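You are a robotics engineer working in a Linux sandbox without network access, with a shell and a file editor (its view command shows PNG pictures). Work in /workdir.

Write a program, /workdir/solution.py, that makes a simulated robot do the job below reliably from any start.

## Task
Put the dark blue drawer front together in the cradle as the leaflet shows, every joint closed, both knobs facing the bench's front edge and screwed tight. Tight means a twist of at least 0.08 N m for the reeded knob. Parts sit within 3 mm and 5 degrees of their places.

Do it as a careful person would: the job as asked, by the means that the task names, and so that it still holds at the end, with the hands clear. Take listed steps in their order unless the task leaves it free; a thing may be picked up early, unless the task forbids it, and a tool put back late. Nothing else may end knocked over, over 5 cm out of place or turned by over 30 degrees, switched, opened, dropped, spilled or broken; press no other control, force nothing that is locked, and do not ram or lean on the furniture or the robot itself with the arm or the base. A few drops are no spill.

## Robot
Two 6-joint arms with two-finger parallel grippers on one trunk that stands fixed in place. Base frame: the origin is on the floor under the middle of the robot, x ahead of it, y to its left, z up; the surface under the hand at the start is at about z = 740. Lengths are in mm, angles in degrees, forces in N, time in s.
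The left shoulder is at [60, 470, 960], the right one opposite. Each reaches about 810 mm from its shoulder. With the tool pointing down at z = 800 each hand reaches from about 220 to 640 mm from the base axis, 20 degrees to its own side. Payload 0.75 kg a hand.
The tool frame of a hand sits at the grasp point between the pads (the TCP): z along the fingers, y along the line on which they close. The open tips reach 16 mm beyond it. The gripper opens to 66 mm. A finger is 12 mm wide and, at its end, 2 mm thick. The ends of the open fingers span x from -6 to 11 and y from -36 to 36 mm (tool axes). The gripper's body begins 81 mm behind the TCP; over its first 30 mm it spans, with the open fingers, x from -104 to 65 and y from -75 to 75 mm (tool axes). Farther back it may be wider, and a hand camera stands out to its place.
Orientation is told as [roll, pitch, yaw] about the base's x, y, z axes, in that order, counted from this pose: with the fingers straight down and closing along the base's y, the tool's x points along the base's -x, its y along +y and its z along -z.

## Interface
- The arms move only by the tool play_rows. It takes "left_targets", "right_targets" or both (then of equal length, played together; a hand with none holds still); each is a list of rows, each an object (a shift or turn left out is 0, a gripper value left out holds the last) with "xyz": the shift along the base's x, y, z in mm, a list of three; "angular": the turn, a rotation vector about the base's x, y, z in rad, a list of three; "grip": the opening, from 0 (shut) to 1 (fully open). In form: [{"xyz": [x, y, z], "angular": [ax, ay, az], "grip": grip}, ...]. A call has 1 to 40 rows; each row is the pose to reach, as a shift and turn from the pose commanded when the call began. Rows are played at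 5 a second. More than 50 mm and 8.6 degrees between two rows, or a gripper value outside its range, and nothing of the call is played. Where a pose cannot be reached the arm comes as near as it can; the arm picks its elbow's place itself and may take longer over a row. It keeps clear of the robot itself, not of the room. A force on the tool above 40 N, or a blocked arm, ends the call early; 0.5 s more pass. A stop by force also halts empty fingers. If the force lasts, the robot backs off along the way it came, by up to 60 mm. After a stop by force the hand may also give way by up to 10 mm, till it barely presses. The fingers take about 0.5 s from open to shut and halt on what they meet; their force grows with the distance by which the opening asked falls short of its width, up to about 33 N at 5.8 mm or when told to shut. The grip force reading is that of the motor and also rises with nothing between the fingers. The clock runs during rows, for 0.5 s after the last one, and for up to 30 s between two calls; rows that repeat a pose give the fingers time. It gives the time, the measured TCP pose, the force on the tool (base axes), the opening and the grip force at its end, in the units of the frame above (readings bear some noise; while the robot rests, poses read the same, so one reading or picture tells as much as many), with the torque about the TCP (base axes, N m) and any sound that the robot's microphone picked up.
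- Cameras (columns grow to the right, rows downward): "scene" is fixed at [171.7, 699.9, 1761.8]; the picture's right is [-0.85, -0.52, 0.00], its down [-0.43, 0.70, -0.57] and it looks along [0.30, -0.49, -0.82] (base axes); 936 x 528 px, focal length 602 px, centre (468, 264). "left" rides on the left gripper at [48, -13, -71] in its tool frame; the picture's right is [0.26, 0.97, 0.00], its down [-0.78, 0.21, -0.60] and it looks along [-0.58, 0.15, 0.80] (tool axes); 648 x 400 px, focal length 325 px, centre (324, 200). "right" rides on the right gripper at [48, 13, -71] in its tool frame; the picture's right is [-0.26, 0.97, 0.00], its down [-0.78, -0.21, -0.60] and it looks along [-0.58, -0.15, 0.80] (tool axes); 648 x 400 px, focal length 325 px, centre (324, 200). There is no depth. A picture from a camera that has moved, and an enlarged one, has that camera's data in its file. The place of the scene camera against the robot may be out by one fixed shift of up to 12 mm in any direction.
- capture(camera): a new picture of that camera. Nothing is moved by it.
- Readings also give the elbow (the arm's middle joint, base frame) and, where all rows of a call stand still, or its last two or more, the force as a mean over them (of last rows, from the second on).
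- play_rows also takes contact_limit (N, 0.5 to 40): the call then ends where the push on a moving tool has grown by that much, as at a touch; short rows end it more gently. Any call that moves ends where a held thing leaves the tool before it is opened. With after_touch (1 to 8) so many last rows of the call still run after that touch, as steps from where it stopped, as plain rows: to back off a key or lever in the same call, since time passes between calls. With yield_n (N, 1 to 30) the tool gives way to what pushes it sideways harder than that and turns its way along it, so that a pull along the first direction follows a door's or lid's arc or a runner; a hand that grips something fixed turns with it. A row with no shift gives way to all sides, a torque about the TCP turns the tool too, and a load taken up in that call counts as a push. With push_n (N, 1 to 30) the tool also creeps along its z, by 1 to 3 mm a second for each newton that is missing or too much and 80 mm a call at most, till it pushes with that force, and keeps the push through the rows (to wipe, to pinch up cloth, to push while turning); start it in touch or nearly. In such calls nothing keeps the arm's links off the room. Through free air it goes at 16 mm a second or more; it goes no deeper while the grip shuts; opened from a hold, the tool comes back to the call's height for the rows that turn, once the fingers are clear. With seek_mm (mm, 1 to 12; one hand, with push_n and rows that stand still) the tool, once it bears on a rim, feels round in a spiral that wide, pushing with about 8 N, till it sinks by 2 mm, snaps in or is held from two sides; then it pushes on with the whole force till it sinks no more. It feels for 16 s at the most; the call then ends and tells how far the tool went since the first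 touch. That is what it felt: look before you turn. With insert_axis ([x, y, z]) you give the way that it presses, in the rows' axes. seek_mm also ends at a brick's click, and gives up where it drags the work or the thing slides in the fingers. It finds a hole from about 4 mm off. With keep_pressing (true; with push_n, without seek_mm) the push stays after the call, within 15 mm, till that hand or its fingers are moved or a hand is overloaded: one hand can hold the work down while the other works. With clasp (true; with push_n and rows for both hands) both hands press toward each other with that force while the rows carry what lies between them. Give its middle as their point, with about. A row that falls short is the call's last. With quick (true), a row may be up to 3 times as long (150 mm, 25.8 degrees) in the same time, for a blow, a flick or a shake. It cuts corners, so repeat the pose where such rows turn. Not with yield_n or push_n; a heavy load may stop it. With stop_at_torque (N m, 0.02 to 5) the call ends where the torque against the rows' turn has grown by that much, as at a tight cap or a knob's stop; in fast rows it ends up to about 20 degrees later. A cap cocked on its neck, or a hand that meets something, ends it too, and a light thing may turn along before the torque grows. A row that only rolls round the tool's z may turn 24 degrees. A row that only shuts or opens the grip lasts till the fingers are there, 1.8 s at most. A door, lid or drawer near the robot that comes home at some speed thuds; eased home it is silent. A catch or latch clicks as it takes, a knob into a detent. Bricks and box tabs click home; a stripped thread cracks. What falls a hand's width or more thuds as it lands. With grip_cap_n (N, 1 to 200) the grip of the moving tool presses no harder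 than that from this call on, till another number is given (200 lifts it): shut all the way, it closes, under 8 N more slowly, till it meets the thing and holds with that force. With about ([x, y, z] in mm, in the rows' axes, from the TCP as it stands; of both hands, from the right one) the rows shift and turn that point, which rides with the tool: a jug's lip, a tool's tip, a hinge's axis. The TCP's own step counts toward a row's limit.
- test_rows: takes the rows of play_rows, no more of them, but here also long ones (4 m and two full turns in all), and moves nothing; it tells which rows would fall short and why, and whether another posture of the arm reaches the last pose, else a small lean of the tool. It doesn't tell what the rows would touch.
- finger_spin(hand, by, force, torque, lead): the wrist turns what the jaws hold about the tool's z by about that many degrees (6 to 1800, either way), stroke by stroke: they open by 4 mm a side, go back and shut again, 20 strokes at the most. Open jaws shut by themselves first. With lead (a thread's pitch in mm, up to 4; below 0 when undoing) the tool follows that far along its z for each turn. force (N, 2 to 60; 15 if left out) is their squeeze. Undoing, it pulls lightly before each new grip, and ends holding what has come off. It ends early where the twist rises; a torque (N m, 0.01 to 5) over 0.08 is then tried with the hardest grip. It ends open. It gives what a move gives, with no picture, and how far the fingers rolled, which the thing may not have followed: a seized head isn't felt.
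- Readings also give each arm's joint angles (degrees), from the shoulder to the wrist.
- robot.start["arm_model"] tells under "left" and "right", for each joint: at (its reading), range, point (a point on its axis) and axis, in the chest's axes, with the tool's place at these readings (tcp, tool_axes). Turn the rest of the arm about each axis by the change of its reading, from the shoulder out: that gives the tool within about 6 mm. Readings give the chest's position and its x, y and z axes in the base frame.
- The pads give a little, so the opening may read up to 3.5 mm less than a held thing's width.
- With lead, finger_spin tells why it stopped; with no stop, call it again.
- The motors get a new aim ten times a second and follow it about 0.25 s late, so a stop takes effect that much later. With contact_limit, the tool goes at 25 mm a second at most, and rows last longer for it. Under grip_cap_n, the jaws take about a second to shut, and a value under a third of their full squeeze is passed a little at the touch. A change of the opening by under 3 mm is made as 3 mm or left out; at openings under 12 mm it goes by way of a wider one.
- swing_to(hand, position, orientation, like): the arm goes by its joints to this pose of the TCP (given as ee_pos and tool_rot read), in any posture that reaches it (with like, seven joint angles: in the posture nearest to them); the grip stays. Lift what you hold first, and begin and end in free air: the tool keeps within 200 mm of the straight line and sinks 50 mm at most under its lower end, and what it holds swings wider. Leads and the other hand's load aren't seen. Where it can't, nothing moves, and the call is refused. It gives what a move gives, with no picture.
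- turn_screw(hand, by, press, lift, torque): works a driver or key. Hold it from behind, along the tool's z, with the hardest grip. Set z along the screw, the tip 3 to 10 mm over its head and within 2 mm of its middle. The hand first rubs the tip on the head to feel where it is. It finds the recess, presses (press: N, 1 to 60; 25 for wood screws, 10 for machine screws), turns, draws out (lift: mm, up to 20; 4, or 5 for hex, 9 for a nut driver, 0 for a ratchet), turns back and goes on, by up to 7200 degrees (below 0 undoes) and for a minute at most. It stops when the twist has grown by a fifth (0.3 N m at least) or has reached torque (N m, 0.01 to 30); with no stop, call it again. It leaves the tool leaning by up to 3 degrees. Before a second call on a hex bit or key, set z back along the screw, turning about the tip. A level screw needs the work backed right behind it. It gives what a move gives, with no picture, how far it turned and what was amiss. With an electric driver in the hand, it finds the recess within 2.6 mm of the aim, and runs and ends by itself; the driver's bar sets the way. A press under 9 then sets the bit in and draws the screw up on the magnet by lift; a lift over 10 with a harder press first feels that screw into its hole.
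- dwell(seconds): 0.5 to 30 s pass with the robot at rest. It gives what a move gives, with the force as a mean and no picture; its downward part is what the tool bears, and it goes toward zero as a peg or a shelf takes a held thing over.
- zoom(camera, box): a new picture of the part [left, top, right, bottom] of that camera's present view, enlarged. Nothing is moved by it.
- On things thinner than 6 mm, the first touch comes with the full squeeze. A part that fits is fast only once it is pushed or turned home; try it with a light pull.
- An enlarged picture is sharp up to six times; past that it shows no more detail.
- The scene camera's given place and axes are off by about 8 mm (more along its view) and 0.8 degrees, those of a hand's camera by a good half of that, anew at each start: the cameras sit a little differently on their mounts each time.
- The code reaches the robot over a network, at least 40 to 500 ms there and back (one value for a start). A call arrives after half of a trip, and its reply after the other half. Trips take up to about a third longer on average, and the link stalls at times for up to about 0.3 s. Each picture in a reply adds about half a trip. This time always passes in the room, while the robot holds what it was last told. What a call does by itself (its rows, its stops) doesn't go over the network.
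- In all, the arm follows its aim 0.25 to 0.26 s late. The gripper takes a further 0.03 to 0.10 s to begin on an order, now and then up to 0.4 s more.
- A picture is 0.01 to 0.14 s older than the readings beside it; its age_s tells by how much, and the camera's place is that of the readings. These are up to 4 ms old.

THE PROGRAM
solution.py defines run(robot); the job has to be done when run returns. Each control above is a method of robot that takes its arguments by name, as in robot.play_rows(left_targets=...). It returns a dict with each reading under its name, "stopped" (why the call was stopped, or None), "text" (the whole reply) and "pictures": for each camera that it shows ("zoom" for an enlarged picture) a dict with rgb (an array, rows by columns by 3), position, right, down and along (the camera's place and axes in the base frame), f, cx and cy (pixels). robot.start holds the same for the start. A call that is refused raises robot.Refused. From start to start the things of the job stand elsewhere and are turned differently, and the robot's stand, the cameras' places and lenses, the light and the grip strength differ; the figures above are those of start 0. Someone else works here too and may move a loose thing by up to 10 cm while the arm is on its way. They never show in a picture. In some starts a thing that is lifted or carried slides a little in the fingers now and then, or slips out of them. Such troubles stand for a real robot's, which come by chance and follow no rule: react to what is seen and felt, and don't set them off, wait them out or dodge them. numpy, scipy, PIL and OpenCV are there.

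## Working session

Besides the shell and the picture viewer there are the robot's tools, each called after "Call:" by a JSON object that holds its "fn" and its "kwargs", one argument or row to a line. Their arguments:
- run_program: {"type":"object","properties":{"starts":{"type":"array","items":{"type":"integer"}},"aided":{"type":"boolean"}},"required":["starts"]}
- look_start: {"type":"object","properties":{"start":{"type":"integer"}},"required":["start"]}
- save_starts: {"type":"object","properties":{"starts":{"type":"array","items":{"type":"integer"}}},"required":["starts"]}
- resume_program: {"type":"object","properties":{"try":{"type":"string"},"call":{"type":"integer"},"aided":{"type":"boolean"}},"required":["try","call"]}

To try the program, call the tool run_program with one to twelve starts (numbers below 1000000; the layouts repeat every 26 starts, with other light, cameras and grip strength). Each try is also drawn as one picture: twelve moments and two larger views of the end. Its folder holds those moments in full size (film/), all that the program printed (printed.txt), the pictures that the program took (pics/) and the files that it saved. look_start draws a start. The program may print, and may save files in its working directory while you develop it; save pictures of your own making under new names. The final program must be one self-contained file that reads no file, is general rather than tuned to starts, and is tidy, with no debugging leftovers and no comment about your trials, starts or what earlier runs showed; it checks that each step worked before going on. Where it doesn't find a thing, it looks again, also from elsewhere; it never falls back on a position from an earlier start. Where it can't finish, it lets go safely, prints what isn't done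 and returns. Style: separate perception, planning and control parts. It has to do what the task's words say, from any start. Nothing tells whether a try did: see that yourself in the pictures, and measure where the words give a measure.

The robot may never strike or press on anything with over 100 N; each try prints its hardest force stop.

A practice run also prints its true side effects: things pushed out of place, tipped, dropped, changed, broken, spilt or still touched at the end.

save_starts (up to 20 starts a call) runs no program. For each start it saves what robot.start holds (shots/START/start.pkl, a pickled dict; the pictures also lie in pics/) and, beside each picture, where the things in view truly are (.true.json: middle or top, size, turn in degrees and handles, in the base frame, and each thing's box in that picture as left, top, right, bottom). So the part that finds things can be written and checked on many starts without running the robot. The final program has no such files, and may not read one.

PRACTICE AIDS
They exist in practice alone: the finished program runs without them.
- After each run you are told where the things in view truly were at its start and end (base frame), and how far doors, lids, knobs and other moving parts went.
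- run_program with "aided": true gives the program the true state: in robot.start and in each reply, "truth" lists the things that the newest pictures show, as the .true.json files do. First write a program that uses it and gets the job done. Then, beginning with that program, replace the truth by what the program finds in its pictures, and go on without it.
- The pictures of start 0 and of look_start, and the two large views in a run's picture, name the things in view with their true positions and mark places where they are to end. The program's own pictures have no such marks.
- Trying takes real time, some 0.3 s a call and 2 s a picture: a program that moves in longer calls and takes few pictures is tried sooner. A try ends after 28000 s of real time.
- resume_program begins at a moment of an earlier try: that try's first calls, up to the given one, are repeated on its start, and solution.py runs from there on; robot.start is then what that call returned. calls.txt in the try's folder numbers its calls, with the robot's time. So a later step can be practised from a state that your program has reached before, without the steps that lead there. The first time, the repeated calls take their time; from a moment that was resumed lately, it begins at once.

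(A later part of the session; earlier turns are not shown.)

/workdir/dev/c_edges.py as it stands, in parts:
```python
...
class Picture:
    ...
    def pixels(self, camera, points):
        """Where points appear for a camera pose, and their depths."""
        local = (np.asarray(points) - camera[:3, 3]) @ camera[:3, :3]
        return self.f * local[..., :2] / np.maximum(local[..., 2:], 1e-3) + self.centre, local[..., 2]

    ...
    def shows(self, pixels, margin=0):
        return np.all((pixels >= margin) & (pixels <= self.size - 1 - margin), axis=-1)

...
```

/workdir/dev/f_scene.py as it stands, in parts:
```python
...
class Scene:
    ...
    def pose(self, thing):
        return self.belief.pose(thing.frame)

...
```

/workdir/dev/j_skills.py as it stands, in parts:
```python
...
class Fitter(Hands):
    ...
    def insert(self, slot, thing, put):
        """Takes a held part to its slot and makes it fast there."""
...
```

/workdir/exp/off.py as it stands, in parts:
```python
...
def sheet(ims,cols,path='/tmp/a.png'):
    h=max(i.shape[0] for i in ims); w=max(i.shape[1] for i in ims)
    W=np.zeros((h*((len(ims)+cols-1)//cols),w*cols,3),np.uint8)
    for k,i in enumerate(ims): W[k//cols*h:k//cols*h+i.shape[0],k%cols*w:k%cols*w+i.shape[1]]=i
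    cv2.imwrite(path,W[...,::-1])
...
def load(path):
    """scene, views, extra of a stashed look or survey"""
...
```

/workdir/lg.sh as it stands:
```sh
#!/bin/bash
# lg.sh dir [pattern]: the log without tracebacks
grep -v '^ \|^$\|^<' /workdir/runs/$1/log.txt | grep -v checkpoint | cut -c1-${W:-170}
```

```bash
cd /workdir; ls runs/018_start6/survey* runs/018_start6/state*; ./lg.sh 018_start6 | grep survey | cut -c1-250; cat exp/s1.py; ls runs/018_start6/pics | tail -5; python3 - <<'E'
import sys; sys.path.insert(0,'exp')
from off import *
S,V,X=load('/workdir/runs/018_start6/survey0129.pkl')
ims=[]
for v in V:
    px,d=v.picture.pixels(S.belief.pose(v.camera),np.array([353,533,759.]))
    if v.picture.shows(px,20) and d>0:
        r=int(130*v.picture.f/d); im=cv2.getRectSubPix(np.ascontiguousarray(v.picture.rgb),(2*r,2*r),tuple(map(float,px))); ims.append(cv2.resize(im,(320,320),interpolation=cv2.INTER_CUBIC))
sheet(ims[:8],4)
E
```

```text
runs/018_start6/state0040_t73.60.pkl
runs/018_start6/state0088_t133.90.pkl
runs/018_start6/state0097_t154.30.pkl
runs/018_start6/state0130_t210.80.pkl
runs/018_start6/state0163_t260.00.pkl
runs/018_start6/state0196_t309.80.pkl
runs/018_start6/survey0011.pkl
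runs/018_start6/survey0053.pkl
runs/018_start6/survey0110.pkl
runs/018_start6/survey0120.pkl
runs/018_start6/survey0129.pkl
runs/018_start6/survey0143.pkl
runs/018_start6/survey0153.pkl
runs/018_start6/survey0162.pkl
runs/018_start6/survey0176.pkl
runs/018_start6/survey0186.pkl
runs/018_start6/survey0195.pkl
runs/018_start6/survey0209.pkl
runs/018_start6/survey0219.pkl
runs/018_start6/survey0228.pkl
[11 10] survey tied 8 of 8 ra7[349 165 751] ra9[426  87 762] pa12[594  27 746] mu17[559 365 750] cr27[481 136 740] pa33[ 462 -202  760] mu35[342 473 751] mu37[426 494 750
[53 90] survey tied 8 of 8 ra7[347 165 751] ra9[425  87 763] st17[557 366 749] cr27[480 136 740] pa33[ 462 -201  758] st35[340 473 751] mu37[424 495 750] kn39[ 610 -220  
[110 175] survey tied 8 of 8 ra7[344 164 751] ra9[477 136 774] st17[553 365 749] cr27[476 135 740] pa33[ 458 -202  757] mu37[421 493 750] kn39[ 605 -222  739] kn46[443 62
[120 188] survey tied 14 of 14 ra7[342 164 751] ra9[475 136 774] st17[552 365 749] cr27[475 135 740] pa33[ 457 -202  758] mu37[420 494 750] kn39[ 604 -222  738] kn46[443 
[129 204] survey tied 20 of 20 ra7[342 164 751] ra9[475 137 774] st17[551 366 749] cr27[474 136 740] pa33[ 457 -201  757] mu37[419 494 750] kn39[ 603 -221  737] kn46[442 
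[129 204] SETBACK Setback('not found: upright') ['take_stock', 'survey']
[143 224] survey tied 8 of 8 ra7[342 165 752] ra9[475 137 774] st17[552 366 749] cr27[474 136 740] pa33[ 456 -201  758] mu37[419 495 750] kn39[ 604 -222  737] kn46[442 63
[153 237] survey tied 13 of 14 ra7[340 165 752] ra9[474 137 774] st17[550 367 748] cr27[473 137 740] pa33[ 455 -201  758] mu37[417 496 750] kn46[440 630 738] pa55[561 555
[162 253] survey tied 20 of 20 ra7[341 165 752] ra9[474 138 774] st17[550 367 748] cr27[474 137 740] pa33[ 457 -200  758] mu37[417 496 750] kn46[440 630 738] pa55[560 556
[162 253] SETBACK Setback('not found: upright') ['take_stock', 'survey']
[176 273] survey tied 8 of 8 ra7[342 167 752] ra9[475 140 774] st17[551 369 748] cr27[475 139 740] pa33[ 458 -198  758] mu37[418 497 750] kn46[440 632 738] pa55[561 558 7
[186 286] survey tied 14 of 14 ra7[341 168 752] ra9[474 141 774] st17[550 370 748] cr27[474 140 740] pa33[ 458 -197  758] mu37[417 499 750] kn46[439 633 738] pa55[559 559
[195 303] survey tied 20 of 20 ra7[341 168 752] ra9[475 141 774] st17[550 370 748] cr27[474 140 740] pa33[ 458 -197  757] mu37[417 499 750] kn46[439 633 738] pa55[560 559
[195 303] SETBACK Setback('not found: upright') ['take_stock', 'survey']
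[209 323] survey tied 8 of 8 ra7[342 169 752] ra9[475 142 774] st17[550 372 748] cr27[474 141 740] pa33[ 459 -196  758] mu37[417 500 750] kn46[439 634 738] pa55[560 560 7
[219 336] survey tied 14 of 14 ra7[340 170 752] ra9[473 143 774] st17[548 372 748] cr27[473 142 740] pa33[ 457 -195  758] mu37[415 501 750] kn46[437 635 738] pa55[557 561
[228 352] survey tied 20 of 20 ra7[341 171 752] ra9[474 144 774] st17[548 374 748] cr27[473 143 740] pa33[ 458 -194  757] mu37[415 502 750] kn46[437 636 738] pa55[557 562
[228 352] SETBACK Setback('not found: upright') ['take_stock', 'survey']
import sys; sys.path.insert(0,'/workdir/exp')
from off import *
S,V,_=load(sys.argv[1]); s=int(sys.argv[1].split('start')[1].split('/')[0])
old=Scene._try
def tr(self,views,family,kind,T):
    r=old(self,views,family,kind,T); print('  try',len(views),family,T[:3,3].round(),'->',r[2][:3,3].round(),'%.2f'%r[0]); return r
if len(sys.argv)>2: Scene._try=tr
t0=time.time(); tied=S.survey(V); print(len(tied),len(V),'%.1fs'%(time.time()-t0),compare(S,s),S.missing())
f=S.fit(tied,S.things,False); print([(t.name,'%.2f/%d'%f.support(t.frame)) for t in S.things])
sheet([draw(S,[v]) for v in V],3)
245_scene.png
246_left.json
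246_left.png
247_right.json
247_right.png
```

View /tmp/a.png

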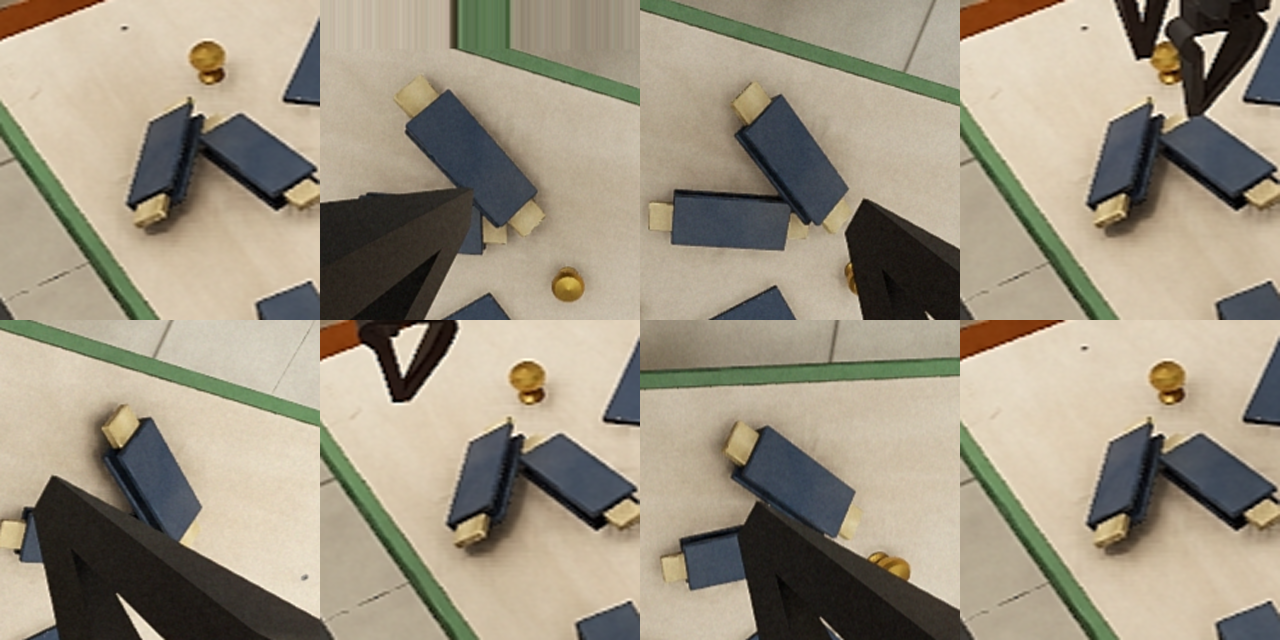

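```bash
cd /workdir; wc -l dev/*.py; cat b.sh; cat dev/a_geom.py dev/b_parts.py
```

```text
   253 dev/a_geom.py
   129 dev/b_parts.py
   171 dev/c_edges.py
   277 dev/d_belief.py
   139 dev/e_search.py
   393 dev/f_scene.py
   511 dev/g_plan.py
   147 dev/h_drive.py
   235 dev/i_hands.py
   292 dev/j_skills.py
   182 dev/k_job.py
   154 dev/y_debug.py
    12 dev/z_run.py
  2895 total
#!/bin/bash
cat "$@" > /workdir/solution.py
"""Puts a frame-and-panel drawer front together in its cradle and screws both knobs on.

The file has five parts: geometry, the models of things and robot, perception, planning and
control. Lengths are in mm and angles in radians; a pose is a 4 x 4 matrix.
"""
import os

os.environ.setdefault("OPENBLAS_NUM_THREADS", "1")

import functools
import itertools

import cv2
import numpy as np
from scipy.spatial import ConvexHull
from scipy.spatial.distance import cdist

cv2.setNumThreads(1)

# ======================================================================================
# Geometry
# ======================================================================================

DEG = np.pi / 180
EX, EY, EZ = np.eye(3)


def unit(v):
    v = np.asarray(v, float)
    return v / np.linalg.norm(v, axis=-1, keepdims=True)


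def cross(a, b):
    a, b = np.asarray(a), np.asarray(b)
    i, j = [1, 2, 0], [2, 0, 1]
    return a[..., i] * b[..., j] - a[..., j] * b[..., i]


def rot_x(a):
    c, s = np.cos(a), np.sin(a)
    return np.array([[1, 0, 0], [0, c, -s], [0, s, c]])


def rot_y(a):
    c, s = np.cos(a), np.sin(a)
    return np.array([[c, 0, s], [0, 1, 0], [-s, 0, c]])


def rot_z(a):
    c, s = np.cos(a), np.sin(a)
    return np.array([[c, -s, 0], [s, c, 0], [0, 0, 1]])


def rotation(vector):
    return cv2.Rodrigues(np.array(vector, float))[0]


def rotation_vector(R):
    if np.trace(R) < -0.9:
        return cv2.Rodrigues(np.array(R))[0].ravel()
    v = np.array([R[2, 1] - R[1, 2], R[0, 2] - R[2, 0], R[1, 0] - R[0, 1]]) / 2
    sine = np.linalg.norm(v)
    return v if sine < 1e-9 else v * np.arctan2(sine, (np.trace(R) - 1) / 2) / sine


def pose(R=None, p=(0, 0, 0)):
    T = np.eye(4)
    if R is not None:
        T[:3, :3] = R
    T[:3, 3] = p
    return T


def inverse(T):
    return pose(T[:3, :3].T, -T[:3, :3].T @ T[:3, 3])


def apply(T, points):
    return np.asarray(points) @ T[:3, :3].T + T[:3, 3]


def shifted(T, by):
    """The pose T, shifted along the axes that it is given in."""
    return pose(T[:3, :3], T[:3, 3] + by)


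def axes_from(z, y):
    """The rotation with this z axis whose y axis is nearest to y."""
    z = unit(z)
    x = unit(cross(y, z))
    return np.array([x, cross(z, x), z]).T


def gap(A, B):
    """The distance and the angle between two poses."""
    cosine = (np.trace(A[:3, :3].T @ B[:3, :3]) - 1) / 2
    return np.linalg.norm(A[:3, 3] - B[:3, 3]), np.arccos(np.clip(cosine, -1, 1))


def blend(A, B, t):
    turn = rotation(t * rotation_vector(B[:3, :3] @ A[:3, :3].T))
    return pose(turn @ A[:3, :3], A[:3, 3] + t * (B[:3, 3] - A[:3, 3]))


def twists(T):
    """Columns: the twists (turn, shift of the origin) of turning about and shifting along T's axes."""
    R, p = T[:3, :3], T[:3, 3]
    J = np.zeros((6, 6))
    J[:3, :3] = J[3:, 3:] = R
    J[3:, :3] = cross(p, R.T).T
    return J


class Solid:
    """A convex body: the hull of some points, with the material that it shows."""

    def __init__(self, points, material, creases=()):
        self.points, self.material = np.asarray(points, float), material
        hull = ConvexHull(self.points)
        _, first, face = np.unique(np.round(hull.equations, 5) + 0.0, axis=0, return_index=True,
                                   return_inverse=True)
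        face = face.ravel()
        self.planes = hull.equations[first]
        self.edges = np.array([(*np.delete(corners, k), face[t], face[other])
                               for t, corners in enumerate(hull.simplices)
                               for k, other in enumerate(hull.neighbors[t]) if face[t] < face[other]])
        self.creases = creases
        self.centre = (self.points.min(0) + self.points.max(0)) / 2
        self.radius = np.linalg.norm(self.points - self.centre, axis=1).max()


def box(size, centre=(0, 0, 0), material=None, bevel=0.0):
    """A box with bevelled edges; its creases run along the middles of the bevels."""
    half, centre = np.array(size) / 2, np.array(centre, float)
    signs = np.array(list(itertools.product((-1, 1), repeat=3)))
    if not bevel:
        return Solid(signs * half + centre, material)
    points = np.vstack([signs * (half - bevel * (1 - axis)) for axis in np.eye(3)]) + centre
    creases = []
    for (a, b, c), s, t in itertools.product(((EX, EY, EZ), (EY, EZ, EX), (EZ, EX, EY)), (-1, 1), (-1, 1)):
        middle = centre + (s * b + t * c) * (half - bevel / 2)
        reach = a * (half - bevel)
        creases.append((middle - reach, middle + reach, s * b, t * c))
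    return Solid(points, material, creases)


def turned(profile, material, sides=24):
    """A body of revolution about z from (radius, height) pairs."""
    a = np.arange(sides) * 2 * np.pi / sides
    return Solid(np.vstack([np.c_[r * np.cos(a), r * np.sin(a), np.full(sides, z)] for r, z in profile]),
                 material)


class Shape:
    """Solids that move together. The first `sharp` of them are exact enough to be measured by."""

    def __init__(self, solids, sharp=None):
        self.solids = solids
        self.points = np.vstack([s.points for s in solids])
        rows = []
        for k, s in enumerate(solids[:sharp]):
            for i, j, a, b in s.edges:
                rows.append(np.r_[s.points[i], s.points[j], s.planes[a, :3], s.planes[b, :3], k, 0])
            rows += [np.r_[np.concatenate(crease), k, 1] for crease in s.creases]
        rows = np.array(rows).reshape(-1, 14)
        self.starts, self.ends, self.normal_a, self.normal_b = np.split(rows[:, :12], 4, axis=1)
        self.owner, self.is_crease = rows[:, 12].astype(int), rows[:, 13] > 0
        self.glossy = solids[0].material == PAINT


# ======================================================================================
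# Models: the robot
# ======================================================================================

SIDE = {"left": -1, "right": 1}
UPPER_ARM, ELBOW_OFFSET, FOREARM, HAND_LENGTH = 305.85, 11.23 * DEG, 300.0, 199.7
JOINT_LOW = np.array([-175, -104, 2, -175, -105, -175]) * DEG
JOINT_HIGH = np.array([175, 70, 178, 175, 126, 175]) * DEG
TOOL_DOWN = np.diag([-1.0, 1.0, -1.0])
FULL_OPENING, HARDEST_GRIP = 66.0, 200


def other(hand):
    return "left" if hand == "right" else "right"


def shoulder(hand):
    return np.array([60.0, -470.0 * SIDE[hand], 960.0])


class Posture:
    """An arm at the joint angles q: its elbow, wrist, tool pose and joint axes."""

    def __init__(self, hand, q):
        s = SIDE[hand]
        heading = rot_z(s * q[0])
        upper = heading @ rot_y(q[1] + ELBOW_OFFSET)
        fore = heading @ rot_y(q[1] + q[2])
        rolled = fore @ rot_z(s * q[3])
        tool = rolled @ rot_y(q[4]) @ rot_z(s * q[5])
        self.hand, self.q, self.shoulder = hand, q, shoulder(hand)
        self.elbow = self.shoulder + UPPER_ARM * upper[:, 2]
        self.wrist = self.elbow + FOREARM * fore[:, 2]
        self.tool = pose(tool, self.wrist + HAND_LENGTH * tool[:, 2])
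        self.upper_frame, self.fore_frame = pose(upper, self.shoulder), pose(rolled, self.elbow)
        self.axes = np.array([s * EZ, heading[:, 1], heading[:, 1], s * fore[:, 2], rolled[:, 1], s * tool[:, 2]])
        self.pivots = np.array([self.shoulder, self.shoulder, self.elbow, self.wrist, self.wrist, self.wrist])

    def twists(self):
        return np.hstack([self.axes, cross(self.pivots, self.axes)]).T

    def weight_torques(self, load=0.0, load_at=(0, 0, 0)):
        """What the arm's weight and a load (kg, at a point in tool axes) ask of each joint, in N m."""
        masses = ((0.8, (self.shoulder + self.elbow) / 2, 2),
                  (0.75, 0.45 * self.elbow + 0.55 * self.wrist, 3),
                  (0.75, apply(self.tool, (-8, 0, -120)), 6),
                  (load, apply(self.tool, load_at), 6))
        torques = np.zeros(6)
        for mass, centre, joints in masses:
            torques[:joints] -= 9.81e-3 * mass * cross(self.axes, centre - self.pivots)[:joints, 2]
        return torques


def joint_angles(hand, tool):
    """The joint angles for a tool pose, elbow up and wrist unflipped; None if it is too far."""
    s = SIDE[hand]
    w = tool[:3, 3] - HAND_LENGTH * tool[:3, 2] - shoulder(hand)
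    d = np.sqrt(w @ w)
    if not 60 < d < UPPER_ARM + FOREARM - 0.01:
        return None
    heading = np.arctan2(w[1], w[0])
    lift = (np.arctan2(np.hypot(w[0], w[1]), w[2]) - ELBOW_OFFSET
            - np.arccos((UPPER_ARM ** 2 + d * d - FOREARM ** 2) / (2 * UPPER_ARM * d)))
    bend = np.arccos((d * d - UPPER_ARM ** 2 - FOREARM ** 2) / (2 * UPPER_ARM * FOREARM)) + ELBOW_OFFSET
    M = (rot_z(heading) @ rot_y(lift + bend)).T @ tool[:3, :3]
    return np.array([s * heading, lift, bend, s * np.arctan2(M[1, 2], M[0, 2]),
                     np.arccos(min(1.0, max(-1.0, M[2, 2]))), s * np.arctan2(M[2, 1], -M[2, 0])])


def tool_reading(reply, hand):
    roll, pitch, yaw = np.array(reply[hand + "_tool_rot"]) * DEG
    return pose(rot_z(yaw) @ rot_y(pitch) @ rot_x(roll) @ TOOL_DOWN, reply[hand + "_ee_pos"])


def camera_reading(picture):
    return pose(axes_from(picture["along"], picture["down"]), picture["position"])


def nominal_mount(hand):
    """Where the hand's camera should sit in tool axes."""
    s = SIDE[hand]
    return pose(axes_from((-0.5761, -0.1529 * s, 0.803), (-0.7761, -0.206 * s, -0.596)), (47.8, 13.0 * s, -71.0))


# ======================================================================================
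# Models: what things look like
# ======================================================================================

PAINT, WOOD, PLY, BENCH, BRASS, STEEL, ROBOT, GREEN, UNKNOWN = range(9)


def contrast_table():
    """Weights of the change in brightness, warmth and green on passing from one material to another."""
    table = np.zeros((9, 9, 3))
    pairs = {(PAINT, BENCH): (0.9, 0.4, 0), (PAINT, PLY): (0.8, 0.5, 0), (PAINT, WOOD): (0.6, 0.7, 0),
             (PAINT, BRASS): (0.1, 1.2, 0), (PAINT, STEEL): (1.0, 0.3, 0), (PAINT, GREEN): (0.6, 0.4, 1.5),
             (PAINT, UNKNOWN): (0.5, 0.9, 0), (WOOD, BENCH): (0, -2.0, 0), (WOOD, PLY): (0.4, -1.8, 0), (PLY, BENCH): (0, -3.0, 0),
             (BRASS, BENCH): (0.4, -1.2, 0), (BRASS, PLY): (0.6, -1.2, 0), (STEEL, PLY): (0.8, 1.2, 0),
             (ROBOT, BENCH): (1.0, 0, 0), (ROBOT, PLY): (1.0, 0.2, 0), (ROBOT, WOOD): (0.8, 0.5, 0),
             (ROBOT, BRASS): (0.2, 1.0, 0), (ROBOT, UNKNOWN): (1.0, 0, 0),
             (GREEN, BENCH): (0.5, 0.3, -1.8)}
    for (a, b), weights in pairs.items():
        table[a, b], table[b, a] = weights, -np.array(weights)
    return table


CONTRAST = contrast_table()


# ======================================================================================
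# Models: the parts. Their axes are those of the finished front: x to its back, y to the left, z up.
# ======================================================================================

BENCH_Z, BENCH_FRONT = 740.0, 270.0
PLATE, RAIL_HEIGHT, UPRIGHT_HEIGHT, TENON = 12.0, 45.0, 100.0, 20.0
STILE_Y, PANEL_Y, STUD, THREAD, KNOB_WIDTH = 157.5, 78.75, 12.0, 5.0, 30.0
HALF_TURN_X, HALF_TURN_Y, HALF_TURN_Z = (pose(np.diag(2 * axis - 1)) for axis in np.eye(3))


class Kind:
    """A kind of thing: its shape, its mass in kg and the turns that leave it the same."""

    def __init__(self, name, solids, mass=0.0, symmetries=(), sharp=None):
        self.name, self.shape, self.mass = name, Shape(solids, sharp), mass
        self.symmetries = [np.eye(4), *symmetries]
        self.blocks = [(s.centre, np.ptp(s.points, axis=0) / 2) for s in solids]
        self.probes = np.vstack([surface_points(*block) for block in self.blocks])


def surface_points(centre, half, spacing=24):
    """Points all over a box."""
    ticks = [np.linspace(-h, h, int(2 * h / spacing) + 2) for h in half]
    grid = np.array(list(itertools.product(*ticks)))
    return centre + grid[(np.abs(grid) >= half - 1e-9).any(1)]


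def upright(name, low, high, symmetries):
    """A stile or muntin whose tenons reach from y = low to high. A stile's groove is on its +y side."""
    tenons = [box((7.8, high - low, TENON + 4), (0, (low + high) / 2, s * 58), WOOD, 1.2) for s in (-1, 1)]
    return Kind(name, [box((20, 45, UPRIGHT_HEIGHT), material=PAINT, bevel=1.2)] + tenons, 0.055, symmetries)


def along_x(solid):
    """A solid made round z, laid so that its top points to the front."""
    return Solid(solid.points @ rot_y(-np.pi / 2).T, solid.material)


def cradle_solids():
    solids = [box((80, 410, PLATE), (0, 0, PLATE / 2), PLY, 1.8)]
    for s in (-1, 1):
        solids.append(box((60.5, 19.6, 26), (0, s * 190.4, 21), WOOD, 1.8))
        solids += [box((20, 70, 26), (t * 20.5, s * 125, 21), WOOD, 1.8) for t in (-1, 1)]
    return solids


RAIL = Kind("rail", [box((20, 360, RAIL_HEIGHT), material=PAINT, bevel=1.2)], 0.17, [HALF_TURN_Z])
STILE = upright("stile", -15.5, 12.5, [HALF_TURN_Y])
MUNTIN = upright("muntin", -12.5, 12.5, [HALF_TURN_X, HALF_TURN_Y, HALF_TURN_Z])
PANEL = Kind("panel", [box((8, 130, 118), material=PAINT, bevel=1.1),
                       along_x(turned([(2.5, 4), (2.5, 4 + STUD)], STEEL, 12))], 0.075, [HALF_TURN_X])
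KNOB = Kind("knob", [along_x(turned(profile, BRASS)) for profile in
                     ([(6.5, 14.5), (13.5, 16), (15.2, 19), (15.2, 25), (12, 28.8)],
                      [(11, 0), (11, 3), (6.5, 5)], [(6.5, 5), (6.5, 14.5)])],
            0.04, [pose(rot_x(turn * DEG)) for turn in range(30, 360, 30)])
CRADLE = Kind("cradle", cradle_solids())
BENCH_TOP = Shape([box((700, 1900, 30), (BENCH_FRONT + 365, 0, BENCH_Z - 15), BENCH),
                   box((15, 1900, 30), (BENCH_FRONT + 7.5, 0, BENCH_Z - 15), GREEN)], 0)


# ======================================================================================
# Models: the robot's body
# ======================================================================================


def finger_shape(side):
    """A finger in tool axes, shut. Only its blade is exact."""
    def section(back, thickness):
        return [(x, side * y, 16 - back) for x in (-1.5 - 0.35 * back, 8.5 + 0.211 * back)
                for y in (0.095 * back, thickness)]

    blade = section(0, 1.26) + section(44.1, 19.43) + section(64, 25.36)
    bulge = [(16.8 + 10.65 * np.cos(a), side * y, -50.1 + 10.65 * np.sin(a))
             for a in np.arange(-90, 60, 20) * DEG for y in (6.3 - np.sin(a), 25.1)]
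    bulge += [(x, side * y, -35.7) for x in (0, 19) for y in (4.9, 22.1)] + [(0, side * 25.1, -60.8)]
    return Shape([Solid(blade, ROBOT), Solid(bulge, ROBOT), box((40, 35, 28), (0, side * 24.5, -67), ROBOT)], 1)


def finger_probes(side):
    """Points on the outline of a finger."""
    return np.array([(x, side * y, 16 - back) for back in (0, 8, 18, 30, 44, 58, 70)
                     for x in (-1.5 - 0.37 * back, 3.5, 8.5 + (0.22 if back < 50 else 0.3) * back)
                     for y in (0.095 * back, min(2 + 0.41 * back, 30))])


def hand_spheres(hand):
    """Rows of centre (tool axes) and radius that cover a hand behind its fingers."""
    y = 13 * SIDE[hand]
    return np.array([(0, k * 27, -88, 24) for k in range(-2, 3)]
                    + [(0, 0, z, 42) for z in (-125, -155, -185)]
                    + [(-84, 0, -110, 29), (-52, 0, -120, 24), (54, y, -79, 15), (34, y, -88, 11)], float)


FINGERS = {side: finger_shape(side) for side in (-1, 1)}
FINGER_PROBES = {side: finger_probes(side) for side in (-1, 1)}
HAND_SPHERES = {hand: hand_spheres(hand) for hand in SIDE}
HAND_BODY = Shape([box((46, 156, 30), (0, 0, -93), ROBOT), box((76, 96, 140), (0, 0, -165), ROBOT),
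                   box((84, 52, 62), (-72, 0, -113), ROBOT), box((46, 50, 18), (44, 0, -89), ROBOT)], 0)
FOREARM_BODY = Shape([box((90, 104, 400), (0, 0, 130), ROBOT)], 0)
UPPER_ARM_BODY = Shape([box((110, 100, 400), (-30, 0, 140), ROBOT)], 0)
PLATFORM = (np.array([-80, 0, 415.0]), np.array([255, 700, 415.0]))
ROBOT_BASE = Shape([box(2 * PLATFORM[1], PLATFORM[0], ROBOT)]
                   + [box((170, 170, 180), shoulder(hand) - 50 * EZ, ROBOT) for hand in SIDE], 0)
```

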